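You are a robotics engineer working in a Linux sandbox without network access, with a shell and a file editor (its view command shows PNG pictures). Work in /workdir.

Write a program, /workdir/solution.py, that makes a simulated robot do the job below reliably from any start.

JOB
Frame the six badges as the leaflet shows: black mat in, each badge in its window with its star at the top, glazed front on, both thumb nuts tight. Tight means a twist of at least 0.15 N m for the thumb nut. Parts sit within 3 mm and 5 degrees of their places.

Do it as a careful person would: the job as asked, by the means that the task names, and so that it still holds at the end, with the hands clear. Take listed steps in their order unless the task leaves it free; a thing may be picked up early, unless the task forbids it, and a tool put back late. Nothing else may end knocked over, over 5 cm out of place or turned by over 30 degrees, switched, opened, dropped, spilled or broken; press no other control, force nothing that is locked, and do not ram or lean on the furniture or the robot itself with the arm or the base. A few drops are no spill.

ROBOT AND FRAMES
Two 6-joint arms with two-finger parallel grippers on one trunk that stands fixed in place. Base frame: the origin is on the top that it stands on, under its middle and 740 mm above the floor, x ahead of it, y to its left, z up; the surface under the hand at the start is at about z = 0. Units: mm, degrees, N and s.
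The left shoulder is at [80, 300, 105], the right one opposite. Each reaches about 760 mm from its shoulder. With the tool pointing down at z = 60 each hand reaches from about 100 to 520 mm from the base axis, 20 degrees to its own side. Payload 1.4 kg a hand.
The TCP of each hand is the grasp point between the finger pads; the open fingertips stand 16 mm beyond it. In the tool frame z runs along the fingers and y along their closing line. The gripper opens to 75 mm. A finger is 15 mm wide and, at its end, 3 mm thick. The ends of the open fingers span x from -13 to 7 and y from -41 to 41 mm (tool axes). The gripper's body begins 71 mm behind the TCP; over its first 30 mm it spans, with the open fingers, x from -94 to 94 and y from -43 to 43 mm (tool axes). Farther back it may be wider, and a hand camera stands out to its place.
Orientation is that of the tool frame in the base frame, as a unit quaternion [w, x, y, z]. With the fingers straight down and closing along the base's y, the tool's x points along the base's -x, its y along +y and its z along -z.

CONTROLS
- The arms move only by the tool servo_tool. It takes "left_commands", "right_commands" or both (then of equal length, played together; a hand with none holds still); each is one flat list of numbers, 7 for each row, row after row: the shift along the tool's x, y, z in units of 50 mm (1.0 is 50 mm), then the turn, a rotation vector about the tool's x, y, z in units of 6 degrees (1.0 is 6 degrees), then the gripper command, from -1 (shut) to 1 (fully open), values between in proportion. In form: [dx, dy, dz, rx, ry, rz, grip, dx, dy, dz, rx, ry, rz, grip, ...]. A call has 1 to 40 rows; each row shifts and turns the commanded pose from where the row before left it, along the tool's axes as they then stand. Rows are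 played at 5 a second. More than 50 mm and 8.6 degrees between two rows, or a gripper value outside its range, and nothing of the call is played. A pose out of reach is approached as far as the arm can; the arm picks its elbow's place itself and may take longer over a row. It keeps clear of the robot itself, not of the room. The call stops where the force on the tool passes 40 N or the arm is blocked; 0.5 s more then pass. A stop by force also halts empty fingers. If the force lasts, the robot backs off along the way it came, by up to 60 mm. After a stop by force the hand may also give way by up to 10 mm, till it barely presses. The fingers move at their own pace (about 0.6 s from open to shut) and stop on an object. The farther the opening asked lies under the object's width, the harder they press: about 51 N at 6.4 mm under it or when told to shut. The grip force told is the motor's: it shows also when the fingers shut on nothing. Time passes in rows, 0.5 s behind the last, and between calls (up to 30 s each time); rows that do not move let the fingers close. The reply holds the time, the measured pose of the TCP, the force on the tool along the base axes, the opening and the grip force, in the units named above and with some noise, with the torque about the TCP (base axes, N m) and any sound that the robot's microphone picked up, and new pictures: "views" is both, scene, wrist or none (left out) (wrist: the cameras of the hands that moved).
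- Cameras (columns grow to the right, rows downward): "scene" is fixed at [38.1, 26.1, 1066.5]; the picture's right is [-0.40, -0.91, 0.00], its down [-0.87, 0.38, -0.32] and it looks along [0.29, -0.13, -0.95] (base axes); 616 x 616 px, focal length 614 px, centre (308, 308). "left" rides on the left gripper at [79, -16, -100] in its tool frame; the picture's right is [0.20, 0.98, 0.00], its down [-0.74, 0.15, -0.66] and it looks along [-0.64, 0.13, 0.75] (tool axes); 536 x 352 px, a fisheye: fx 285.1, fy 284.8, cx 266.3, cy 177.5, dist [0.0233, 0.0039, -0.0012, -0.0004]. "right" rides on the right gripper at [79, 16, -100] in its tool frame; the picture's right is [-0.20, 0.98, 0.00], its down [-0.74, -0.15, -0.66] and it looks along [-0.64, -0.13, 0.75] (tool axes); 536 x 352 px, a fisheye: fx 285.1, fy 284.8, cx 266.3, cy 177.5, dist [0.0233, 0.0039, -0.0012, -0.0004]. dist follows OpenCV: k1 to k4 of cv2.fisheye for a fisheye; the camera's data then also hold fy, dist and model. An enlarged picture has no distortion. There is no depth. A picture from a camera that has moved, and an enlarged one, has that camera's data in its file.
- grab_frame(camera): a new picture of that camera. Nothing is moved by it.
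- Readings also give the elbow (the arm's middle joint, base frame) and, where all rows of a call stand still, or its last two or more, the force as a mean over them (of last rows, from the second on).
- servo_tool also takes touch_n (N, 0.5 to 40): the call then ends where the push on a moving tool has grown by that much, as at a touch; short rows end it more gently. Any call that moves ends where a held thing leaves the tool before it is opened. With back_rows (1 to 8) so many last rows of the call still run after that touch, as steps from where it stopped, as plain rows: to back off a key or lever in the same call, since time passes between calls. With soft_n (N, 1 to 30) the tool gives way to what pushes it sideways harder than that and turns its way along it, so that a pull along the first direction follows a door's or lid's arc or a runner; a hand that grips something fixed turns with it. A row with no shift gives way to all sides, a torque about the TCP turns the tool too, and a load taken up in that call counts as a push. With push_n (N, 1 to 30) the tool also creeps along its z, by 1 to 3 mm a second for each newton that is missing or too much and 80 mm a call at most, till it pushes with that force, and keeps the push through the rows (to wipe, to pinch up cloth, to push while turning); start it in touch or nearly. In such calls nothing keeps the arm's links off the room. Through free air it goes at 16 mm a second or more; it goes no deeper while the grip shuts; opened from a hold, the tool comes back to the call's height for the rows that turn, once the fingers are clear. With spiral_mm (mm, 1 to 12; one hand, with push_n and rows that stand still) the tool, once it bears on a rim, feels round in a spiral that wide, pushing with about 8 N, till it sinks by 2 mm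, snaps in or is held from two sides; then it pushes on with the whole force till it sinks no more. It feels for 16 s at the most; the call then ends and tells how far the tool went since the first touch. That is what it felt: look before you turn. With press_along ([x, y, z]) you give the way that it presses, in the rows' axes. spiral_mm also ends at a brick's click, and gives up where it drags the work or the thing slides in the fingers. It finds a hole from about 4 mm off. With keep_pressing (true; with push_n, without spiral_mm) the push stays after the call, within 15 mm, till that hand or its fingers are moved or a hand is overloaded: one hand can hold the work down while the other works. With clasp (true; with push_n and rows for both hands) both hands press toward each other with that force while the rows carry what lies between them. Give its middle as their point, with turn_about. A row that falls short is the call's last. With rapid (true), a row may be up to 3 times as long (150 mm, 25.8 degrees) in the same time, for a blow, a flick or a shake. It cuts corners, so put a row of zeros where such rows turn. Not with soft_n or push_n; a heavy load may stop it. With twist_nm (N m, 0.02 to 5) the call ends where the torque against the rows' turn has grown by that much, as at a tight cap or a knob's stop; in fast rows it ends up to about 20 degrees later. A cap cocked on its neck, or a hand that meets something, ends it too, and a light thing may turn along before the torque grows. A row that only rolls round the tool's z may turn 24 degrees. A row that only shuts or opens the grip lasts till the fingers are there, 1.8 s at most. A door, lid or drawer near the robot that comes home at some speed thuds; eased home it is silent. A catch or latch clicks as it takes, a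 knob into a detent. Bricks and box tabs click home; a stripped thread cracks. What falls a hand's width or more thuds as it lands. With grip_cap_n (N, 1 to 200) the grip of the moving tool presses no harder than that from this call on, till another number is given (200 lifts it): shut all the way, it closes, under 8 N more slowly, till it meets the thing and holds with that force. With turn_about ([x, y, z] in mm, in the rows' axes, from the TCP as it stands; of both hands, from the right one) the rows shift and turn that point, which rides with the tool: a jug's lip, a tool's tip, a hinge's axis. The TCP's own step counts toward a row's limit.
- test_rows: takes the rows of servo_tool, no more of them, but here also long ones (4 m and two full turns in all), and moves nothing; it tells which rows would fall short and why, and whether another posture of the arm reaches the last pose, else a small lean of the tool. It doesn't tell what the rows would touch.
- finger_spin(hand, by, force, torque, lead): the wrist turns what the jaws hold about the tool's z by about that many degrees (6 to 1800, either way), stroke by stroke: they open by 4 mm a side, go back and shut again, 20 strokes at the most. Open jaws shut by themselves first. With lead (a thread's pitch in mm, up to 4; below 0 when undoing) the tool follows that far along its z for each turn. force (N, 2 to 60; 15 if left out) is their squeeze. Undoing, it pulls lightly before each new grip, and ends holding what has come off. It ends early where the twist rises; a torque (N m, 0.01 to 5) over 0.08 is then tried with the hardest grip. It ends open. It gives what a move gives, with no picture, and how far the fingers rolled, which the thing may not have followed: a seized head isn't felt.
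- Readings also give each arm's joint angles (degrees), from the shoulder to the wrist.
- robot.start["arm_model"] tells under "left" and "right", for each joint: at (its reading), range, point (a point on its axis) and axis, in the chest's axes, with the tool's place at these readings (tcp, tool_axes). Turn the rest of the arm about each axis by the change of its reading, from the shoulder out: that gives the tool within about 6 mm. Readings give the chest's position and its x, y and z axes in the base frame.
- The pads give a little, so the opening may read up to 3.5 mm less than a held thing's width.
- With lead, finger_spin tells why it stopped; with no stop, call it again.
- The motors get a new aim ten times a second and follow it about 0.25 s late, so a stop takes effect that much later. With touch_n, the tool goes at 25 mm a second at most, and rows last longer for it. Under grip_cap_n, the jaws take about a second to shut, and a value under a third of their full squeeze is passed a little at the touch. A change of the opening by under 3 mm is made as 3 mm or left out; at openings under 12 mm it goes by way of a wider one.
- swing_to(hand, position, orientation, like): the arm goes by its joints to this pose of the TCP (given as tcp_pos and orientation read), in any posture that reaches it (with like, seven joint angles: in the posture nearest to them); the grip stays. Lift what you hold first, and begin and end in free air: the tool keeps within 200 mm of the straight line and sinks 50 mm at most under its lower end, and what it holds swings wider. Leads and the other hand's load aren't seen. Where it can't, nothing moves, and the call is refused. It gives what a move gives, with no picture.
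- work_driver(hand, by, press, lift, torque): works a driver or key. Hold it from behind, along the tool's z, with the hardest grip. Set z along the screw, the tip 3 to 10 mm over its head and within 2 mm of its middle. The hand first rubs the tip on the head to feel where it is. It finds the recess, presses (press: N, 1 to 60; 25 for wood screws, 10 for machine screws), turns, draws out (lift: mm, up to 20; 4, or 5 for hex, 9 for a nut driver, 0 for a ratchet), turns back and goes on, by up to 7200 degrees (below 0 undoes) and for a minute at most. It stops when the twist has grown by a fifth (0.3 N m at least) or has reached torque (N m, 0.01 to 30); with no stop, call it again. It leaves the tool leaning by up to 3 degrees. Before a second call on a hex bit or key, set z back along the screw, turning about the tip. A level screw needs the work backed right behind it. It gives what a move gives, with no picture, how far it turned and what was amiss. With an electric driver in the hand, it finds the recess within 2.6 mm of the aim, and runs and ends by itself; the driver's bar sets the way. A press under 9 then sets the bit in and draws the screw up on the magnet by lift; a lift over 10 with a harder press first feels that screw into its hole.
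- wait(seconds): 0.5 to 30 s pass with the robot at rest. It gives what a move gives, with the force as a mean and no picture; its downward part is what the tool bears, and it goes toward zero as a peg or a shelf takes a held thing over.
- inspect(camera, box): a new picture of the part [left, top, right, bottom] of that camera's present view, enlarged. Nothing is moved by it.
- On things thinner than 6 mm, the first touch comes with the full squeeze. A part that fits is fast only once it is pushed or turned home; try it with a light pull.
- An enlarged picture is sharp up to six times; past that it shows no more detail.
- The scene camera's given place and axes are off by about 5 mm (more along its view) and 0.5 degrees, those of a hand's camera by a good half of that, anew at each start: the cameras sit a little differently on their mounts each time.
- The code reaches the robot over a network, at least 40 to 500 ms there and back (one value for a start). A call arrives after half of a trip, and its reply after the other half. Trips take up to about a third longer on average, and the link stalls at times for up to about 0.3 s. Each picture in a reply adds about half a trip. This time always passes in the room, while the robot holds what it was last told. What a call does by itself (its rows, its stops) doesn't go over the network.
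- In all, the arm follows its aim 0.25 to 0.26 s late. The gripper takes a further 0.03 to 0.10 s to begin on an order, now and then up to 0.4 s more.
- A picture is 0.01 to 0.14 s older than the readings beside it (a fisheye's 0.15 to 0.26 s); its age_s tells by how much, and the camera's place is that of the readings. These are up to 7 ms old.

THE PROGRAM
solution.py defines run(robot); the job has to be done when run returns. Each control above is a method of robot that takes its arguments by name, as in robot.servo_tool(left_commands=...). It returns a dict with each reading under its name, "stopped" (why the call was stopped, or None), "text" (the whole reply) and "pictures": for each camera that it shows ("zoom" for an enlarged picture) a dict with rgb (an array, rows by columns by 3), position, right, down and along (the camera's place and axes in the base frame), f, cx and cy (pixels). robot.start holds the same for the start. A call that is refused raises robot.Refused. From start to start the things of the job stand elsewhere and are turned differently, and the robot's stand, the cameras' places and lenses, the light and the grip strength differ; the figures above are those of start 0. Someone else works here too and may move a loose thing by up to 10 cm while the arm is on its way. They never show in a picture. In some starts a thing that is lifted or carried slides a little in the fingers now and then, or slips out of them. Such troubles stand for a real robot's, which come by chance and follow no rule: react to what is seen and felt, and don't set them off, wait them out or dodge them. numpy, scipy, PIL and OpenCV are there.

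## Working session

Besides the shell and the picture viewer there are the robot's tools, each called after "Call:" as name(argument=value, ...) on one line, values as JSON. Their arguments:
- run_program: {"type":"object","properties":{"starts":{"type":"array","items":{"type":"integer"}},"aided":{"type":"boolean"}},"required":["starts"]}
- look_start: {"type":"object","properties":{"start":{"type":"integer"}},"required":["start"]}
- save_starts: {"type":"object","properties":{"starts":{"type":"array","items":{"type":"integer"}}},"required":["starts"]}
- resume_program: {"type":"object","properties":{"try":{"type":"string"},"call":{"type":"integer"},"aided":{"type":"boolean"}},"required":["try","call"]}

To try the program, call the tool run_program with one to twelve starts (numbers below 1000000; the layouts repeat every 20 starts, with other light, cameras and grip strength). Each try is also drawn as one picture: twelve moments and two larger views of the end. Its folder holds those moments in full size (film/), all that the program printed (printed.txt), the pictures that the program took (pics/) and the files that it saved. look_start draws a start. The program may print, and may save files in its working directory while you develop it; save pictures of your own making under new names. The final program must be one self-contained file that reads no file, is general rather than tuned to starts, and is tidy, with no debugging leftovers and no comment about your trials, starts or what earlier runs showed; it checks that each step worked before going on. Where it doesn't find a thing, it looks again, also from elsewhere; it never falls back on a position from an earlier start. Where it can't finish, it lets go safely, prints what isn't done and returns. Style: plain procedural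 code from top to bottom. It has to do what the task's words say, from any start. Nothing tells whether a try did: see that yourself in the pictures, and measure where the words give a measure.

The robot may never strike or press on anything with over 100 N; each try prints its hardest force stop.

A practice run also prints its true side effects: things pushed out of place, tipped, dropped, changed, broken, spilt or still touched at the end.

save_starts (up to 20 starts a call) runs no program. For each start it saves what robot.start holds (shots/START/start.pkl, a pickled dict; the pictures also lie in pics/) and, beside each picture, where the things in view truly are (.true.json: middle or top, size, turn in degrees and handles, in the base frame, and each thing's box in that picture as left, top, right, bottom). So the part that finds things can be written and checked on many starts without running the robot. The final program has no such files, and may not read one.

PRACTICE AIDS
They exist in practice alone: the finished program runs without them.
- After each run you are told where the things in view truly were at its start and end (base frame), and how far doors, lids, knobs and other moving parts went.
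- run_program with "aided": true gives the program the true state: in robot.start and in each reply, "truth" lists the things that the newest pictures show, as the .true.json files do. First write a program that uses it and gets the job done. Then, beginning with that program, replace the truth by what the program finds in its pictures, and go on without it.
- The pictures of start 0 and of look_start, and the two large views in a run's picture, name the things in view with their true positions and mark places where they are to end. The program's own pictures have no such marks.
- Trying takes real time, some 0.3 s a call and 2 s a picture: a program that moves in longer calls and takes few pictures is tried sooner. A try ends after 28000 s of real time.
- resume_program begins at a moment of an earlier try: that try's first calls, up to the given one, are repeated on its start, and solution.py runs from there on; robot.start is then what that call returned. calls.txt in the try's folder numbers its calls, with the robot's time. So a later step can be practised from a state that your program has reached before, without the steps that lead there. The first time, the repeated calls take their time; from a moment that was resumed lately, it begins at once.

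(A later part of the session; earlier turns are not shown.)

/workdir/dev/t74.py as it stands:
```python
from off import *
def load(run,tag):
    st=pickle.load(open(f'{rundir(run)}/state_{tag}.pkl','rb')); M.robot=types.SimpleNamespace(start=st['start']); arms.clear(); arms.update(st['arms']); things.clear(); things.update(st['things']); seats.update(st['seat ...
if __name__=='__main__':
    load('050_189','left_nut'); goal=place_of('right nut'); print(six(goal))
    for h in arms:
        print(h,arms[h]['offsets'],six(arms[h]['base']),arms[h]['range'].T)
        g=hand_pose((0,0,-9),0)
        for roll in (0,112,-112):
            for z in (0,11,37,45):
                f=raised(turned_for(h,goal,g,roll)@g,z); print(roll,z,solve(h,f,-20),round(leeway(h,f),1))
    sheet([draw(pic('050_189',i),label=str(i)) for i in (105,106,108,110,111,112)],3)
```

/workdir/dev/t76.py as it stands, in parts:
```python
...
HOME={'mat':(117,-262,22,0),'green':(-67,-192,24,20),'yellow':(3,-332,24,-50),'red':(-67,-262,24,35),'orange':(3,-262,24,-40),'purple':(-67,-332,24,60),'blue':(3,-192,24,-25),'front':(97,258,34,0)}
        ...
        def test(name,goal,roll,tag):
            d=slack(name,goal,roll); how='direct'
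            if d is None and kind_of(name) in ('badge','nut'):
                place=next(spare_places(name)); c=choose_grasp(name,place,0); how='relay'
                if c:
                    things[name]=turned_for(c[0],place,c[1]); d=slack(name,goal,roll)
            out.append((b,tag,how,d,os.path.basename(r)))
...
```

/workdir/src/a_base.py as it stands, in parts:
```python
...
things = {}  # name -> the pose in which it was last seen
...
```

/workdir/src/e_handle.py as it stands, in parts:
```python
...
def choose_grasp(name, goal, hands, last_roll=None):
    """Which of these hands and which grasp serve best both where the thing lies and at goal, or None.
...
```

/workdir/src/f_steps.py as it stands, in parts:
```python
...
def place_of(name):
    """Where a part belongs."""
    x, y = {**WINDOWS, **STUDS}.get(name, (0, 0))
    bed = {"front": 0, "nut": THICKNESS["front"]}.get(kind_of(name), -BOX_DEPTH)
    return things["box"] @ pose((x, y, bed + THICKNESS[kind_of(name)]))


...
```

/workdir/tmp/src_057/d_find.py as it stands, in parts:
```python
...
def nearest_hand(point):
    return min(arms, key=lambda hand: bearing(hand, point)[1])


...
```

```bash
cd /workdir && ls && ls src dev | head -150
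```

```text
__pycache__
dev
pics
runs
shots
solution.py
src
start0
tmp
dev:
build.sh
c1.py
c2.py
c3.py
e2.py
e3.py
e4.py
e5.py
e6.py
ed.py
f1.py
g1.py
g2.py
geo.py
hooks.py
k1.py
k2.py
kin.py
lg.sh
lib0.py
lint.py
mont.py
off.py
p4.py
p5.py
show.py
t1.py
t10.py
t11.py
t12.py
t13.py
t14.py
t15.py
t16.py
t17.py
t18.py
t19.py
t2.py
t20.py
t21.py
t22.py
t23.py
t24.py
t25.py
t26.py
t27.py
t28.py
t29.py
t3.py
t30.py
t31.py
t32.py
t33.py
t34.py
t35.py
t36.py
t37.py
t38.py
t39.py
t4.py
t40.py
t41.py
t42.py
t43.py
t44.py
t45.py
t46.py
t47.py
t48.py
t49.py
t5.py
t50.py
t51.py
t52.py
t53.py
t54.py
t55.py
t56.py
t57.py
t58.py
t59.py
t6.py
t60.py
t61.py
t62.py
t63.py
t64.py
t65.py
t66.py
t67.py
t68.py
t69.py
t7.py
t74.py
t75.py
t76.py
t77.py
t78.py
t8.py
t80.py
t81.py
t82.py
t83.py
t84.py
t85.py
t86.py
t87.py
t88.py
t89.py
t9.py
t90.py
t91.py
t92.py
t93.py
x1.py
x10.py
x11.py
x12.py
x13.py
x14.py
x15.py
x2.py
x3.py
x4.py
x5.py
x6.py
x7.py
x8.py
x9.py

src:
a_base.py
b_motion.py
c_vision.py
d_find.py
e_handle.py
f_steps.py
g_run.py
```

```bash
cd /workdir && cat src/f_steps.py src/g_run.py
```

```text
# ---------------------------------------------------------------- the leaflet's steps

def place_of(name):
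    """Where a part belongs."""
    x, y = {**WINDOWS, **STUDS}.get(name, (0, 0))
    bed = {"front": 0, "nut": THICKNESS["front"]}.get(kind_of(name), -BOX_DEPTH)
    return things["box"] @ pose((x, y, bed + THICKNESS[kind_of(name)]))


def misplacement(name):
    """How far a part is from its place, along that place's axes."""
    return difference(inverse(place_of(name)) @ things[name], np.eye(4))


def put_mat():
    hand = fetch("mat", place_of("mat"))
    for height in (HOVER["mat"] + 8, HOVER["mat"]):
        carry_over(hand, place_of("mat"), height)
        picture = look_over(hand, "box", things["box"])
        check_hold(hand, picture)
        track("box", picture)
    carry_over(hand, place_of("mat"), HOVER["mat"] - 2, 0.8)
    expect_free(sink(hand, (place_of("mat") @ inverse(arms[hand]["in hand"]))[2, 3] + 2))
    let_go(hand)
    travel(hand, raised(tool(hand), 40))
    picture = look_over(hand, "box", things["box"])
    track("box", picture)
    cover(picture, things["box"], solids("box"))
    things["mat"] = place_of("mat")
    track("mat", picture, 4)
    error = misplacement("mat")
    return abs(error[2]) < 2.5 and np.abs(error[3:5]).max() < 1.5


def track_window(name, picture):
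    """Measures the badge's window anew, and moves the box's pose along with it."""
    guess = raised(place_of(name), THICKNESS["mat"] - THICKNESS["badge"])
    frame, share = measure([picture], "window", guess, (4, 4, 2, 0.3, 0.3, 0.01), 5)
    if share < 0.6:
        raise RuntimeError(f"the window for the {name} badge does not show")
    things["box"] = moved(things["box"], difference(frame, guess)[:3])


def badge_is_in(name, limit=2.4):
    """So near its window, a badge lies level only if it has dropped in. It may be turned by up to limit."""
    error = misplacement(name)
    return np.linalg.norm(error[:3]) < 8 and np.linalg.norm(error[3:5]) < 2.3 and abs(error[5]) < limit


def put_badge(name):
    hand = fetch(name, place_of(name))
    carry_over(hand, place_of(name), HOVER["badge"])
    picture = look_over(hand, name, raised(place_of(name), 8), 14)
    check_hold(hand, picture)
    track_window(name, picture)
    for _ in range(3):
        if np.linalg.norm(carry_over(hand, place_of(name), 8, 0.7)[:2]) < 1.7:
            break
    else:
        raise RuntimeError(f"the {name} badge could not be lined up with its window")
    expect_free(sink(hand, (place_of(name) @ inverse(arms[hand]["in hand"]))[2, 3] + 0.5))
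    let_go(hand)
    things[name] = place_of(name)
    track(name, look_over(hand, name, things[name]), 5)
    return badge_is_in(name)


def look_from_above(hand="left"):
    """A picture of the box in which all six windows show between the fingers."""
    set_gap(hand, 75)
    travel(hand, hand_pose(carry(things["box"], (-8, 62 * SIDE[hand], 100)), yaw_of(things["box"]) - 90 * SIDE[hand]))
    return look_over(hand, "box", things["box"])


def survey_badges():
    """Measures all badges against the box and sets anew any that has shifted."""
    track("box", look_from_above())
    for name in WINDOWS:
        picture = look_over("left", name, place_of(name), 14)
        if not spot(picture, name, place_of(name)[:3, 3], 12, (4, 4, 3, 5, 5, 6)) or not badge_is_in(name):
            put_badge(name)
            return False
        seats[name] = inverse(things["box"]) @ things[name]
    return True


def track_display(picture):
    """Measures the box anew by the badges, which still show when the front hides its rails."""
    frame, share = measure([picture], "display", things["box"], (4, 4, 3, 1, 1, 2), 5)
    if share < 0.5:
        raise RuntimeError("the badges do not show through the glass")
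    things["box"] = frame


def watch_front(hand):
    """How far the held front is from its place."""
    picture = look_over(hand, "box", things["box"])
    check_hold(hand, picture)
    track_display(picture)
    return misplacement("front")


def front_is_on():
    """Looks from above whether the front lies flush on the box."""
    picture = look_from_above()
    frame, share = measure([picture], "front", place_of("front"), (4, 4, 4, 2, 2, 2), 5)
    if share < 0.65 or not has_right_inside(picture, "front", frame):
        return False
    things["front"] = frame
    cover(picture, frame, solids("front"))
    track_display(picture)
    error = misplacement("front")
    return np.abs(error[:3]).max() < 2.5 and np.abs(error[3:]).max() < 1.5


def put_front():
    if "front" in things and np.linalg.norm(misplacement("front")[:2]) < 15 and front_is_on():
        return True
    hand = fetch("front", place_of("front"))
    carry_over(hand, place_of("front"), HOVER["front"] + 4)
    watch_front(hand)
    for x, y in NUDGES:
        carry_over(hand, place_of("front") @ pose((x, y, 0)), STUD_HEIGHT + 3.5, 0.6)
        tips = tool(hand)[2, 3] - watch_front(hand)[2] + STUD_HEIGHT
        expect_free(sink(hand, tips - 7, 1.5))
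        error = watch_front(hand)
        if error[2] + STUD_Y * abs(np.radians(error[3])) < STUD_HEIGHT - 2.5:
            lower(hand, place_of("front"))
            let_go(hand)
            return front_is_on()
        expect_free(sink(hand, tips + 5))
    raise RuntimeError("the front does not go onto the studs")


def track_closed_box(hand):
    """Measures the box anew by the front that lies on it."""
    picture = look_over(hand, "front", place_of("front"), 4)
    frame, share = measure([picture], "front", place_of("front"), (4, 4, 3, 1, 1, 2), 5)
    if share < 0.65:
        raise RuntimeError("the box is not where it was")
    things["front"], things["box"] = frame, frame @ pose((0, 0, -THICKNESS["front"]))


def watch_nut(hand, name):
    """How far the held nut is from its seat on the stud of that name."""
    track_closed_box(hand)
    check_hold(hand, look_over(hand, "nut", tool(hand) @ arms[hand]["in hand"], 12))
    return difference(things["nut"], place_of(name))[:3]


def find_stud(hand, name):
    """How far the stud, seen from under the held nut, stands from the middle of its hole in the front."""
    track_closed_box(hand)
    picture = look_over(hand, "nut", raised(tool(hand) @ arms[hand]["in hand"], -5), 14)
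    check_hold(hand, picture)
    guess = things["box"] @ pose((*STUDS[name], STUD_HEIGHT))
    frame, share = fit([picture], "stud", guess, (2, 2, 0.05, 0.1, 0.1, 0.1), 2.5)
    if share < 0.6:
        raise RuntimeError(f"the stud for the {name} does not show")
    return difference(frame, guess)[:3]


def start_nut(name):
    """Lines a loose nut up just over the stud's tip and lets it settle on. Pushed on, it would jolt the badges."""
    hand = fetch("nut", place_of(name))
    arm = arms[hand]
    carry_over(hand, turned_for(hand, place_of(name), inverse(arm["in hand"]), STROKE_ROLL), HOVER["nut"])
    offset = find_stud(hand, name)
    for attempt in range(8):
        goal = turned_for(hand, moved(place_of(name), offset), inverse(arm["in hand"]), STROKE_ROLL)
        carry_over(hand, goal, 11.3, 0.4)
        error = watch_nut(hand, name) - offset
        if np.linalg.norm(error[:2]) < 0.6 + 0.05 * attempt and error[2] < 12.3 + 0.1 * attempt:
            set_gap(hand, arm["gap"] + 3.1)  # barely open, the fingers guide the nut as it settles
            return let_go(hand)
    raise RuntimeError(f"the {name} could not be lined up with its stud")


def look_at_stud(hand, name):
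    """Brings the open fingers over the stud, rolled back for a stroke. Notes the nut on it, if there is one."""
    if abs(arms[hand]["gap"] - 44) > 3:
        set_gap(hand, 44)
    grasp = hand_pose((0, 0, 12), 0)
    travel(hand, turned_for(hand, place_of(name), grasp, STROKE_ROLL) @ grasp)
    track_closed_box(hand)
    guess = raised(place_of(name), 3)
    frame, share = fit([look_over(hand, name, guess, 12)], "nut", guess, (1, 1, 4, 0.3, 0.3, 0.1), 4)
    things.pop(name, None)
    if share > 0.45 and np.linalg.norm(difference(frame, guess)[:2]) < 3:
        things[name] = frame
        things.pop("nut", None)
    return name in things


def put_nut(name):
    hand = nearest_hand(place_of(name)[:3, 3])
    if look_at_stud(hand, name):
        return True
    start_nut(name)
    if not look_at_stud(hand, name):
        raise RuntimeError(f"the {name} is not on its stud")
    return True


def screw(hand, roll, **options):
    """Turns the gripped nut along its thread until the hand has this roll."""
    start = tool(hand)
    turns = np.linspace(0, roll - roll_of(hand, start), 31)[1:]
    path = [solve_leaning(hand, moved(start, (0, 0, PITCH * turn / 360), (0, 0, turn))) for turn in turns]
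    return follow(hand, path, **options)


def stroke(hand):
    """Turns the gripped nut clockwise and opens. Gives the angle at which it was tight, or None."""
    start = tool(hand)
    reply = screw(hand, -STROKE_ROLL, twist_nm=TWIST)
    set_gap(hand, 44)
    if reply["stopped"] and "torque" in reply["stopped"]:
        return abs(wrapped(yaw_of(start) - yaw_of(tool(hand))))
    return expect_free(reply)


def tighten(name):
    """Runs a nut down its stud, until two strokes in a row end on the full twist."""
    hand, grasp, was_tight = nearest_hand(place_of(name)[:3, 3]), hand_pose((0, 0, -8), 0), False
    put_nut(name)
    for _ in range(16):
        settle(hand, turned_for(hand, things[name], grasp, STROKE_ROLL) @ grasp, 1.5, 3)
        set_gap(hand, 0, 40)
        if abs(arms[hand]["gap"] - GRIPS["nut"][1]) > 4:
            raise RuntimeError(f"the fingers missed the {name}")
        angle = stroke(hand)
        if was_tight and angle is not None and angle < 60:
            return misplacement(name)[2] < 2.5
        was_tight = angle is not None
        if not look_at_stud(hand, name):
            raise RuntimeError(f"the {name} is not on its stud")
    return False


def shows_upright(name, picture, limit):
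    """The glass pales the colours, so the badge in that window is measured by its white print alone."""
    spread = (4, 4, 3, 3, 3, 6)
    frame, share = measure([picture], "ring", place_of(name), spread, 4)
    _, turn, match = read_badge(picture, frame)
    things[name] = fit([picture], "badge", frame @ pose(turn=(0, 0, turn)), spread, 0.8)[0]
    return min(share, match) > 0.4 and badge_is_in(name, limit)


def look_through_glass(limit):
    """Notes which badges do not show upright within limit, looking from both sides if need be."""
    doubtful = list(WINDOWS)
    for hand in arms:
        if doubtful:
            track_display(look_from_above(hand))
            doubtful = [name for name in doubtful
                        if not shows_upright(name, look_over(hand, name, place_of(name), 14), limit)]
    crooked[:] = doubtful
    return True


# ---------------------------------------------------------------- opening the frame again for a jolted badge

def take_off_nut(name):
    """Turns a nut that has only been started back out of the thread, and lays it aside."""
    hand, grasp = nearest_hand(place_of(name)[:3, 3]), hand_pose((0, 0, -9), 0)
    if not look_at_stud(hand, name):
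        return True
    things["nut"] = turned_for(hand, things.pop(name), grasp, STROKE_ROLL - 60)
    settle(hand, things["nut"] @ grasp, 1.0, 3)
    arms[hand]["taken from"] = turned_for(hand, nearest_spare_place(hand, "nut"), grasp)
    grip(hand, "nut", grasp)
    expect_free(screw(hand, STROKE_ROLL))
    height = tool(hand)[2, 3]
    expect_free(sink(hand, height + 8))
    if watch_nut(hand, name)[2] < 9.5:
        sink(hand, height)
        let_go(hand)
        raise RuntimeError(f"the {name} is still on its thread")
    set_down(hand, arms[hand]["taken from"])
    things[name] = things.pop("nut")
    return True


def take_off_front():
    """Draws the front straight up off the studs and lays it back where it first lay."""
    hand = fetch("front", homes["front"])
    expect_free(sink(hand, tool(hand)[2, 3] + STUD_HEIGHT, 3))
    check_hold(hand, look_over(hand, "front", tool(hand) @ arms[hand]["in hand"]))
    set_down(hand, homes["front"])
    search("front")
    return np.linalg.norm(difference(things["front"], homes["front"])[:2]) < 30


# ---------------------------------------------------------------- the job

def get_ready():
    for hand in arms:
        park(hand)
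        feel_friction(hand)
        park(hand)
    search("box")
    things["box"] = pose(np.r_[things["box"][:2, 3], BOX_TOP], (0, 0, yaw_of(things["box"])))
    for hand in arms:
        calibrate(hand)
    return True


def find_box_again(closed):
    """Looks whether the box has been moved, and takes along what is noted as being on it."""
    before, name = things["box"], "front" if closed else "box"
    on_it = {other: inverse(before) @ frame for other, frame in things.items()
             if np.all(np.abs(carry(inverse(before), frame[:3, 3])[:2]) < FRAME_OUTER)}
    centre = things[name][:3, 3]
    if look_for(nearest_hand(centre), name, centre, 120):
        box = things[name] @ inverse(on_it[name])
        things.update({other: box @ frame for other, frame in on_it.items()})


def persist(step, *arguments):
    """Tries a step until it has worked, clearing up after each mishap."""
    for attempt in range(8):
        try:
            if attempt:
                free_hands()
            if attempt and step is not get_ready:
                find_box_again(step in (put_nut, tighten, look_through_glass, take_off_nut))
            if step(*arguments):
                return True
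        except Exception as trouble:
            print(f"Trouble: {trouble}.")
    return False


def withdraw():
    """Lets go of anything still held and takes both hands clear of the work."""
    for action, arguments in 2 * [(free_hands, ()), (park, ("left",)), (park, ("right",))]:
        try:
            if not all(arm["parked"] and not arm["held"] for arm in arms.values()):
                action(*arguments)
        except Exception as trouble:
            print(f"Trouble: {trouble}.")


def run(the_robot):
    global robot
    robot = the_robot
    for hand in SIDE:
        set_up_arm(hand)
    closing = [("checking the badges", survey_badges), ("the glazed front", put_front),
               *((f"the {name}", put_nut, name) for name in STUDS), ("checking again", look_through_glass, 4)]
    opening = [*((f"taking off the {name}", take_off_nut, name) for name in STUDS),
               ("taking off the front", take_off_front)]
    steps = [("measuring the arms", get_ready), ("the mat", put_mat),
             *((f"the {name} badge", put_badge, name) for name in WINDOWS), *closing,
             *((f"tightening the {name}", tighten, name) for name in STUDS), ("the last check", look_through_glass, 5)]
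    reopenings = 2
    while steps and persist(*steps[0][1:]):
        if steps.pop(0) is closing[-1] and crooked and reopenings:
            print(f"Opening the frame again, for these badges: {', '.join(crooked)}.")
            steps[:0], reopenings = opening + closing, reopenings - 1
    withdraw()
    undone = [step[0] for step in steps] + [f"setting the {name} badge upright" for name in crooked]
    print(f"Not done: {', '.join(undone)}." if undone else "The badges are framed.")
```

```bash
cd /workdir && cat src/[a-z]_*.py > tmp/final_candidate.py && python3 dev/lint.py tmp/final_candidate.py; awk 'length>120' tmp/final_candidate.py | head; wc tmp/final_candidate.py; grep -n "choose_grasp\|def fetch" tmp/final_candidate.py; cat dev/build.sh; cat dev/x2.py; cat dev/t76.py
```

```text
unused top: ['run']
misfits unused [] undefined ['tips', 'views', 'hand', 'arm', 'usual'] shadows []
 1741 10384 80864 tmp/final_candidate.py
1105:def choose_grasp(name, goal, hands, last_roll=None):
1284:        choice = choose_grasp(name, place, arms, 0)
1343:def fetch(name, goal):
1352:            choice = choose_grasp(name, goal, [nearest_hand(goal[:3, 3])], STROKE_ROLL)
1354:            choice = choose_grasp(name, goal, arms)
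#!/bin/bash
# build.sh [experiment.py]: program parts + hooks + experiment -> solution.py
cd /workdir; cat src/[a-z]_*.py dev/hooks.py $1 > solution.py; python3 -m py_compile solution.py && wc -l solution.py
_run, _persist = run, persist
def persist(step, *a):
    r = _persist(step, *a); tag = '_'.join([getattr(step,'tag',step.__name__), *map(str, a)]).replace(' ', '_') + str(_D.get('round', '')); say('STEP', tag, r); checkpoint(tag); return r
_stroke = stroke
def stroke(hand):
    r = _stroke(hand); say('  stroke', hand, r); return r
_watch_nut = watch_nut
def watch_nut(hand, name):
    r = _watch_nut(hand, name); say('  watch_nut', r, 'F', force(hand)); return r
_find_stud = find_stud
def find_stud(hand, name):
    r = _find_stud(hand, name); say('  find_stud', r); return r
_search = search
def search(name):
    try: return _search(name)
    except RuntimeError as e:
        if 'nowhere' in str(e): checkpoint('lost')
        raise
_free_hands = free_hands
def free_hands():
    _D['mishaps'] = _D.get('mishaps', 0) + 1; checkpoint(f"mishap{_D['mishaps']}"); return _free_hands()
def run(real):
    try: _run(_wrap_robot(real))
    except Exception: print(_tb.format_exc()[-600:])
from t74 import *
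from multiprocessing import Pool
import collections
cv2.setNumThreads(1)
BOX={**{k:(342,10) for k in (0,6,10)},1:(292,10),**{k:(342,60) for k in (2,4,8,12,14,15,16,17,18,19)},**{k:(292,60) for k in (7,11,13)},**{k:(342,160) for k in (3,5,9)}}
HOME={'mat':(117,-262,22,0),'green':(-67,-192,24,20),'yellow':(3,-332,24,-50),'red':(-67,-262,24,35),'orange':(3,-262,24,-40),'purple':(-67,-332,24,60),'blue':(3,-192,24,-25),'front':(97,258,34,0)}
def slack(name,goal,roll):
    c=choose_grasp(name,goal,roll)
    if c is None: return None
    h,g=c; end=(goal if roll is None else turned_for(h,goal,g,roll))@g
    return h[0],round(min(leeway(h,raised(e,z)) for e in (things[name]@g,end) for z in (0,HOVER[kind_of(name)])),1)
def job(r):
    load(r,'get_ready'); s=int(r.split('start')[1]); box0=things['box']; out=[]
    for b in sorted(set(BOX.values())):
        things.clear(); box=things['box']=moved(box0,(*np.subtract(b,BOX[s%20]),0))
        for n,(x,y,z,a) in HOME.items(): things[n]=box@pose((x,y,z-27),(0,0,a))
        def test(name,goal,roll,tag):
            d=slack(name,goal,roll); how='direct'
            if d is None and kind_of(name) in ('badge','nut'):
                place=next(spare_places(name)); c=choose_grasp(name,place,0); how='relay'
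                if c:
                    things[name]=turned_for(c[0],place,c[1]); d=slack(name,goal,roll)
            out.append((b,tag,how,d,os.path.basename(r)))
        for n in HOME: test(n,place_of(n),None,n); things[n]=place_of(n)
        for n in STUDS:
            things['nut']=box@pose((-50,215 if n=='left nut' else 295,-4)); test('nut',place_of(n),STROKE_ROLL,n)
            h=nearest_hand(place_of(n)[:3,3]); g=hand_pose((0,0,-8),0)
            out.append((b,n+' strokes','',(h[0],min(leeway(h,turned_for(h,raised(place_of(n),z),g,a)@g) for a in (112,60,0,-60,-112) for z in (0,6))),os.path.basename(r)))
    return out
if __name__=='__main__':
    runs=[r for r in sorted(glob.glob('/workdir/runs/0[345]*')) if os.path.exists(r+'/state_get_ready.pkl') and os.path.exists(r+'/state_put_mat.pkl') and r[-12:-9]!='034']
    print(len(runs),flush=True)
    res=sum(Pool(2).map(job,runs,2),[]); pickle.dump(res,open('/workdir/tmp/reach.pkl','wb'))
    G=collections.defaultdict(list)
    for b,t,how,d,r in res: G[b,t].append((how,d,r))
    for (b,t),v in G.items():
        ok=[d[1] for _,d,_ in v if d]; bad=[r for _,d,r in v if not d]
        if bad or min(ok)<4 or 'nut' in t: print(b,t,dict(collections.Counter((how,d[0]) for how,d,_ in v if d)),'min',round(min(ok),1),'med',round(np.median(ok),1),'NONE',bad[:6],len(bad))
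```

```bash
cd /workdir && cat src/e_handle.py
```

```text
# ---------------------------------------------------------------- choosing a grasp

def grasps(kind):
    """Tool poses in a thing's frame, each with a cost."""
    if kind == "mat":
        return [(tilt + abs(y) / 10, hand_pose((0, y, -6), yaw, tilt))
                for y in (0, -61, 61) for yaw in (90, -90) for tilt in range(0, 25, 2)]
    if kind == "front":  # if it leans away from the robot, the fingers may have to meet its near rail aslant
        return [(tilt + cost, pose((x, 0, -9), (0, -slant, 0)) @ hand_pose((0, 0, 0), yaw, tilt))
                for cost, x, slant in ((0, -75, 0), (20, 75, 0), (22, -75, 8), (30, -75, 16))
                for yaw in (90, -90) for tilt in range(0, 21, 4)]
    if kind == "nut":
        return [(0, hand_pose((0, 0, -9), yaw)) for yaw in range(-180, 180, 15)]
    return [(tilt, hand_pose((0, 0, -5.7 + 0.08 * tilt), yaw, tilt))
            for yaw in range(-180, 180, 15) for tilt in range(0, 15, 2)]


def squared(grasp):
    """The grasp as it is once the shutting fingers have turned the thing's sides parallel to their pads."""
    tips, closing = carry(grasp, (0, 0, FINGERTIP)), grasp[:3, 1]
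    return pose(tips, np.degrees(np.cross(closing, closing * (1, 1, 0)))) @ pose(-tips) @ grasp


def finger_room(frame, gap, name):
    """How far the fingers, opened to gap, stay from the other things, and the gripper from the trunk."""
    sides = [(7, 3, 16), (-7, 3, 16), (7, 5, 6), (-4, 5, 6), (-14.5, 5, 6), (7, 9, -9), (-26, 9, -9)]
    points = carry(frame, [(x, side * (gap / 2 + y), z) for x, y, z in sides for side in (-1, 1)])
    body = carry(frame, block((-94, 0, 110), (-45, 45), [-90]))
    room = np.hypot(body[:, 0], body[:, 1]).min() - TRUNK_RADIUS
    for other, place in things.items():
        if other in (name, "mat"):
            continue
        x, y, _ = np.abs(carry(inverse(place), points)).T
        if other in ("box", "front"):
            aside = np.abs(np.maximum(x - 75, y - 105)) - 10
        else:
            aside = np.hypot(x, y) - (BADGE_RADIUS if other in WINDOWS else NUT_RADIUS)
        room = min(room, np.maximum(aside, 2 * (points[:, 2] - place[2, 3])).min())
    return room


def roll_of(hand, frame):
    """How far the tool in this pose is rolled from looking away from its arm's axis."""
    return wrapped(yaw_of(frame) + 180 - bearing(hand, frame[:3, 3])[0])


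def turned_for(hand, place, grasp, roll=0.0):
    """The place, turned about its upright axis so that the hand in this grasp has that roll."""
    return moved(place, turn=(0, 0, roll - roll_of(hand, place @ grasp)))


def staleness(name, frame):
    """A cost for coming at a thing from a side that has been tried before."""
    return sum(3 * (abs(wrapped(yaw - yaw_of(frame))) < 20) for other, yaw in approaches if other == name)


def choose_straddle(name):
    """A hand and an upright grasp across the disc of a badge or nut that lies askew."""
    frame, options = things[name], []
    middle = carry(frame, (0, 0, -4.5))
    tips = middle - (0, 0, min(5, (middle[2] - carry(frame, np.vstack(solids(name)))[:, 2].min()) / 2))
    hand, lean = nearest_hand(tips), np.degrees(np.arctan2(frame[1, 2], frame[0, 2]))
    for yaw in range(0, 360, 15 if tilt_of(frame) > 180 - ASKEW else 180):
        goal = hand_pose(tips, lean + yaw)
        roll = abs(roll_of(hand, goal))
        if roll < 105:
            crowding = 3 * max(0, 3 - finger_room(goal, GRIPS[kind_of(name)][0], name))
            options.append((crowding + roll / 40 + staleness(name, goal), goal))
    goal = min(options, key=lambda option: option[0])[1]
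    goal[:3, :3] = tool(hand, solve_leaning(hand, raised(goal, 20), 4.0))[:3, :3]
    return hand, inverse(frame) @ moved(goal, tips - carry(goal, (0, 0, FINGERTIP)))


def choose_grasp(name, goal, hands, last_roll=None):
    """Which of these hands and which grasp serve best both where the thing lies and at goal, or None.
    With last_roll, the thing arrives turned so that the hand has that roll."""
    kind = kind_of(name)
    opening, width, _ = GRIPS[kind]
    options = []
    for cost, grasp in grasps(kind):
        start = things[name] @ grasp
        cost += 3 * max(0, 3 - finger_room(start, opening, name)) + staleness(name, start)
        for hand in hands:
            end = (goal if last_roll is None else turned_for(hand, goal, grasp, last_roll)) @ squared(grasp)
            roll = max(abs(roll_of(hand, start)), abs(roll_of(hand, end)) if last_roll is None else 0)
            if roll < 113 and max(bearing(hand, frame[:3, 3])[1] for frame in (start, end)) < 570:
                crowding = 3 * max(0, 3 - finger_room(end, width + 4, name))
                options.append((cost + crowding + roll / 40, hand, grasp, (start, end)))
    for _, hand, grasp, ends in sorted(options, key=lambda option: option[0]):
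        if all(leeway(hand, raised(end, height)) > 4 for end in ends for height in (HOVER[kind], 0)):
            return hand, grasp
    return None


# ---------------------------------------------------------------- picking up and setting down

def look_over(hand, name, frame, margin=8):
    """A picture of a thing in this pose."""
    return look(hand, carry(frame, np.vstack(solids(name)) * (1 + margin / SIZES[kind_of(name)])))


def shape_of(name):
    """The shape by which a thing is measured as it now lies."""
    return name if name in WINDOWS and tilt_of(things[name]) > 60 else kind_of(name)


def find_near(name, picture, spread):
    """Looks for a thing within 25 mm of its noted pose. A thing that shows no turn keeps the noted one."""
    before = things[name]
    if 5 < tilt_of(before) < 150:
        frame, share = measure([picture], shape_of(name), before, (8, 8, 6, 3, 3, 3), 6)
        if share > (0.6 if name == "nut" else 0.75):
            things[name] = frame
            return True
    top = carry(before, np.vstack(solids(name)))[:, 2].max()
    found = spot(picture, name, np.r_[before[:2, 3], top], 25, spread)
    if found and shape_of(name) in ("nut", *WINDOWS):
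        things[name] = spun_like(things[name], before)
    return found


def track(name, picture, tilt=0.7):
    """Measures a thing anew near the pose in which it was last seen. Its tilt is good to about tilt."""
    frame, share = measure([picture], shape_of(name), things[name], (4, 4, 3, tilt, tilt, 2), 5)
    if share > 0.65:
        things[name] = frame
    elif not find_near(name, picture, (20, 20, 6, tilt, tilt, 6)):
        raise RuntimeError(f"the {name} is not where it was")


def check_hold(hand, picture):
    """Measures how the held thing sits in the fingers, and marks what it hides."""
    arm = arms[hand]
    name = arm["held"]
    if not holds(hand):
        raise RuntimeError(f"the {name} is no longer in the hand")
    guess = tool(hand) @ arm["in hand"]
    frame, share = measure([picture], kind_of(name), guess, (4, 4, 3, 4, 4, 4), 4)
    if name == "front" and share < 0.8:  # it may sag about the rail by which it is held
        guesses = [frame] + [tool(hand) @ pose(turn=(sag, 0, 0)) @ arm["in hand"] for sag in (-8, -4, 4, 8)]
        frame, share = best_fit(picture, name, guesses, (4, 4, 3, 4, 4, 4), 5)
    if name == "nut" and tilt_of(inverse(guess) @ frame) < 6.5:  # a smaller tilt is not told from its chamfer
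        guess[:3, 3] = frame[:3, 3]
        frame, its_share = measure([picture], "nut", guess, (3, 3, 2, 0.3, 0.3, 0.1), 4)
        share = max(share, its_share)
    if share < 0.6:
        raise RuntimeError(f"the {name} has shifted in the hand")
    arm["in hand"], things[name] = inverse(tool(hand)) @ frame, frame
    cover(picture, frame, solids(name))


def holds(hand):
    arm = arms[hand]
    return arm["held"] is not None and abs(arm["gap"] - GRIPS[kind_of(arm["held"])][1]) < 5


def grip(hand, name, grasp):
    """Shuts the fingers, which centre the thing between them."""
    set_gap(hand, 0, GRIPS[kind_of(name)][2])
    between = inverse(tool(hand)) @ things[name]
    between[1, 3] = inverse(grasp)[1, 3]
    arms[hand]["held"], arms[hand]["in hand"] = name, inverse(squared(grasp)) @ grasp @ between
    if not holds(hand):
        raise RuntimeError(f"the fingers missed the {name}")


def pick_up(hand, name, grasp):
    """Takes the thing. Gives False, with the hand empty, if it is not where it was seen."""
    arm, kind = arms[hand], kind_of(name)
    planned = things.pop(name)  # a place that the hand fails to reach is forgotten
    approaches.append((name, yaw_of(planned @ grasp)))
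    set_gap(hand, GRIPS[kind][0])
    travel(hand, raised(planned @ grasp, 45))
    things[name] = planned
    if not find_near(name, look_over(hand, name, planned, 25), arm["spread"]):
        search(name)
        return False
    if np.abs(difference(things[name], planned)[3:]).max() > (15 if tilt_of(planned) > ASKEW else 8):
        return False
    if tilt_of(planned) > ASKEW:
        grasp = inverse(things[name]) @ moved(planned @ grasp, difference(things[name], planned)[:3])
    rim = carry(things[name], np.vstack(solids(name)))[:, 2].max()
    above = 5 + rim - carry(things[name] @ grasp, (0, 0, FINGERTIP))[2]
    for _ in range(3):
        settle(hand, raised(things[name] @ grasp, min(above, 40)), 1.0, 2)
        track(name, look_over(hand, name, things[name]))
        goal = things[name] @ grasp
        error = difference(goal, tool(hand))
        if np.linalg.norm(error[:2]) > 12 or np.abs(error[3:]).max() > 8:
            return False
        if np.linalg.norm(error[:2]) < (1.2 if kind == "nut" else 2.0):
            break
    expect_free(sink(hand, goal[2, 3]))
    if tool(hand)[2, 3] > goal[2, 3] + 2.8:
        expect_free(sink(hand, goal[2, 3] + 1))
    arm["taken from"] = things[name]
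    homes.setdefault(name, things[name])
    grip(hand, name, grasp)
    expect_free(sink(hand, goal[2, 3] + 14, 3))
    return True


def carry_over(hand, goal, height, within=2.0):
    """Brings the held thing to height above goal."""
    arm = arms[hand]
    target = raised(goal, height) @ inverse(arm["in hand"])
    if np.linalg.norm(difference(target, tool(hand))[:2]) > 15:
        travel(hand, raised(target, 8))
    return settle(hand, target, within, 3 if within > 1 else 6, SIZES[kind_of(arm["held"])])


def lower(hand, goal):
    """Takes the held thing straight down to goal's height, and on until it rests."""
    expect_free(sink(hand, (goal @ inverse(arms[hand]["in hand"]))[2, 3] + 1))
    for _ in range(6):
        height = tool(hand)[2, 3]
        expect_free(sink(hand, height - 2.5, 1.0))
        if height - tool(hand)[2, 3] < 1.2:
            return


def let_go(hand):
    """Opens a little and draws the fingers straight up."""
    arm = arms[hand]
    things[arm["held"]] = tool(hand) @ arm["in hand"]
    set_gap(hand, max(arm["gap"], GRIPS[kind_of(arm["held"])][1]) + 5)
    arm["held"] = None
    sink(hand, tool(hand)[2, 3] + 22, 4)


def set_down(hand, place):
    carry_over(hand, place, 12)
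    lower(hand, place)
    let_go(hand)


def spare_places(name):
    """Free places on the table before the board, where either hand can take a badge or nut."""
    others = [frame for other, frame in things.items() if other != name]
    for y in (0, 50, -50, 100, -100):
        place = pose((things["box"][0, 3] - 130 - SIZES[kind_of(name)], y, THICKNESS[kind_of(name)]))
        if all(np.linalg.norm(difference(frame, place)[:2]) > 75 for frame in others):
            yield place


def nearest_spare_place(hand, name):
    return min(spare_places(name), key=lambda place: bearing(hand, place[:3, 3])[1])


def relay(name):
    """Lays a thing aside for the hand that can bring it to its place."""
    for place in spare_places(name) if kind_of(name) in ("badge", "nut") else ():
        choice = choose_grasp(name, place, arms, 0)
        if choice:
            hand, grasp = choice
            if pick_up(hand, name, grasp):
                set_down(hand, turned_for(hand, place, grasp))
            return
    del things[name]
    raise RuntimeError(f"no hand reaches the {name}")


def hand_over(giver):
    """Passes a thing that was taken upside down to the other hand, which takes it from the opposite side."""
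    taker, name = OTHER[giver], arms[giver]["held"]
    hold = inverse(spun_like(arms[giver]["in hand"], np.eye(4)))
    grasp = hand_pose((0, 0, -8 if name == "nut" else -6), 0)
    crosswise, back = pose(turn=(0, 0, -90 * SIDE[giver])), pose((0, 0, -36))
    approach = crosswise @ pose((0, 0, 50)) @ grasp
    options = []
    for y, tilt, spin in block((-25, 0, 25), range(70, 111, 10), (0, -20, -40, -60)):
        place = hand_pose((250, y, 250), -90 * SIDE[giver], tilt) @ pose(turn=(0, 0, spin * SIDE[giver]))
        if solve(taker, place @ approach, ROOMY) is not None:
            room = min(leeway(giver, place @ hold @ back), leeway(taker, place @ approach))
            options.append((room * (1 + spin / 100), place))
    meeting = max(options, key=lambda option: option[0])[1]
    travel(giver, meeting @ hold)
    set_gap(taker, GRIPS[kind_of(name)][0])
    go_over(taker, meeting @ approach)
    frame = meeting @ crosswise
    for distance in (22, 14):
        picture = look_over(taker, name, frame, 25)
        picture["pose"] = inverse(frame) @ picture["pose"]
        if not spot(picture, name, np.zeros(3), 25, (20, 20, 10, 2, 2, 6)) or tilt_of(things[name]) > 20:
            raise RuntimeError(f"the {taker} hand does not see the {name} in the other")
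        things[name], frame = frame @ things[name], frame @ pose(things[name][:3, 3])
        settle(taker, frame @ pose((0, 0, distance)) @ grasp, 1.0, 3)
    expect_free(follow(taker, line(taker, tool(taker), frame @ grasp, 2)))
    arms[taker]["taken from"] = turned_for(taker, next(spare_places(name)), grasp)
    grip(taker, name, grasp)
    set_gap(giver, arms[giver]["gap"] + 14)
    arms[giver]["held"] = None
    expect_free(follow(giver, line(giver, tool(giver), tool(giver) @ back, 6)))
    return taker


def set_upright(name):
    """Takes a badge or nut that lies askew and lays it aside, tipped so far that it comes to rest upright."""
    hand, grasp = choose_straddle(name)
    if not pick_up(hand, name, grasp):
        return
    if tilt_of(things[name]) > 125:
        hand = hand_over(hand)
    x, _, z = arms[hand]["in hand"][:3, 2]
    tips = nearest_spare_place(hand, name)[:3, 3]
    frame = hand_pose(tips, -90 * SIDE[hand], np.clip(np.degrees(np.arctan2(-x, -z)), -28, 28))
    place = frame @ arms[hand]["in hand"]
    set_down(hand, raised(place, -carry(place, np.vstack(solids(name)))[:, 2].min()))
    search(name)


def fetch(name, goal):
    """Takes the thing in a hand that can bring it to goal, and gives that hand."""
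    if name not in things:
        search(name)
    for _ in range(8):
        if kind_of(name) in ("badge", "nut") and tilt_of(things[name]) > ASKEW:
            set_upright(name)
            continue
        if name == "nut":  # only the nearer hand is steady enough over the stud
            choice = choose_grasp(name, goal, [nearest_hand(goal[:3, 3])], STROKE_ROLL)
        else:
            choice = choose_grasp(name, goal, arms)
        if choice is None:
            relay(name)
        elif pick_up(choice[0], name, choice[1]):
            return choice[0]
    raise RuntimeError(f"the {name} could not be picked up")


def free_hands():
    """After a mishap: puts back what a hand still holds, and looks where a lost thing fell."""
    take_readings(robot.wait(seconds=1.0))
    for hand, arm in arms.items():
        if holds(hand):
            set_down(hand, arm["taken from"])
        lost, arm["held"] = arm["held"], None
        if arm["grip"] == -1:
            set_gap(hand, arm["gap"] + 8)
        if lost:
            place = levelled(tool(hand) @ arm["in hand"])
            things[lost] = raised(place, arm["taken from"][2, 3] - place[2, 3])
            go_over(hand, raised(tool(hand), 40))
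            search(lost)
```

```bash
cd /workdir && python3 - <<'E'
s=open('dev/t76.py').read()
s=s.replace("c=choose_grasp(name,goal,roll)\n","c=choose_grasp(name,goal,[nearest_hand(goal[:3,3])] if name=='nut' else arms,roll)\n")
s=s.replace("c=choose_grasp(name,place,0)","c=choose_grasp(name,place,arms,0)")
s=s.replace("for n in HOME: test(n,place_of(n),None,n); things[n]=place_of(n)","for n in HOME: things[n]=place_of(n)")
open('dev/t94.py','w').write(s)
E
cat dev/t74.py | head -30; time timeout 550 python3 dev/t94.py
```

```text
from off import *
def load(run,tag):
    st=pickle.load(open(f'{rundir(run)}/state_{tag}.pkl','rb')); M.robot=types.SimpleNamespace(start=st['start']); arms.clear(); arms.update(st['arms']); things.clear(); things.update(st['things']); seats.update(st['seats'])
if __name__=='__main__':
    load('050_189','left_nut'); goal=place_of('right nut'); print(six(goal))
    for h in arms:
        print(h,arms[h]['offsets'],six(arms[h]['base']),arms[h]['range'].T)
        g=hand_pose((0,0,-9),0)
        for roll in (0,112,-112):
            for z in (0,11,37,45):
                f=raised(turned_for(h,goal,g,roll)@g,z); print(roll,z,solve(h,f,-20),round(leeway(h,f),1))
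    sheet([draw(pic('050_189',i),label=str(i)) for i in (105,106,108,110,111,112)],3)
103
(292, 10) left nut {('direct', 'l'): 103} min 10.2 med 14.1 NONE [] 0
(292, 10) left nut strokes {('', 'l'): 103} min 9.1 med 12.6 NONE [] 0
(292, 10) right nut {('relay', 'r'): 103} min 9.1 med 12.9 NONE [] 0
(292, 10) right nut strokes {('', 'r'): 103} min 8.1 med 12.0 NONE [] 0
(292, 60) left nut {('direct', 'l'): 103} min 11.1 med 14.9 NONE [] 0
(292, 60) left nut strokes {('', 'l'): 103} min 10.0 med 13.4 NONE [] 0
(292, 60) right nut {('relay', 'r'): 103} min 8.3 med 12.0 NONE [] 0
(292, 60) right nut strokes {('', 'r'): 103} min 7.3 med 11.2 NONE [] 0
(342, 10) left nut {('direct', 'l'): 103} min 9.1 med 13.0 NONE [] 0
(342, 10) left nut strokes {('', 'l'): 103} min 8.2 med 11.6 NONE [] 0
(342, 10) right nut {('relay', 'r'): 103} min 8.2 med 11.9 NONE [] 0
(342, 10) right nut strokes {('', 'r'): 103} min 7.2 med 11.1 NONE [] 0
(342, 60) left nut {('direct', 'l'): 103} min 9.6 med 13.6 NONE [] 0
(342, 60) left nut strokes {('', 'l'): 103} min 8.9 med 12.2 NONE [] 0
(342, 60) right nut {('relay', 'r'): 103} min 7.6 med 11.0 NONE [] 0
(342, 60) right nut strokes {('', 'r'): 103} min 6.6 med 10.3 NONE [] 0
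(342, 160) left nut {('direct', 'l'): 103} min 10.1 med 14.3 NONE [] 0
(342, 160) left nut strokes {('', 'l'): 103} min 9.9 med 13.0 NONE [] 0
(342, 160) right nut {('direct', 'l'): 103} min 8.2 med 11.6 NONE [] 0
(342, 160) right nut strokes {('', 'l'): 103} min 7.8 med 10.4 NONE [] 0
real	0m17.502s
user	0m33.717s
sys	0m0.217s
```

```bash
cd /workdir && cat src/[a-z]_*.py > solution.py && python3 -m py_compile solution.py && cp solution.py tmp/final_060.py && rm -rf tmp/src_060 && cp -r src tmp/src_060
```

```text
(no output)
```

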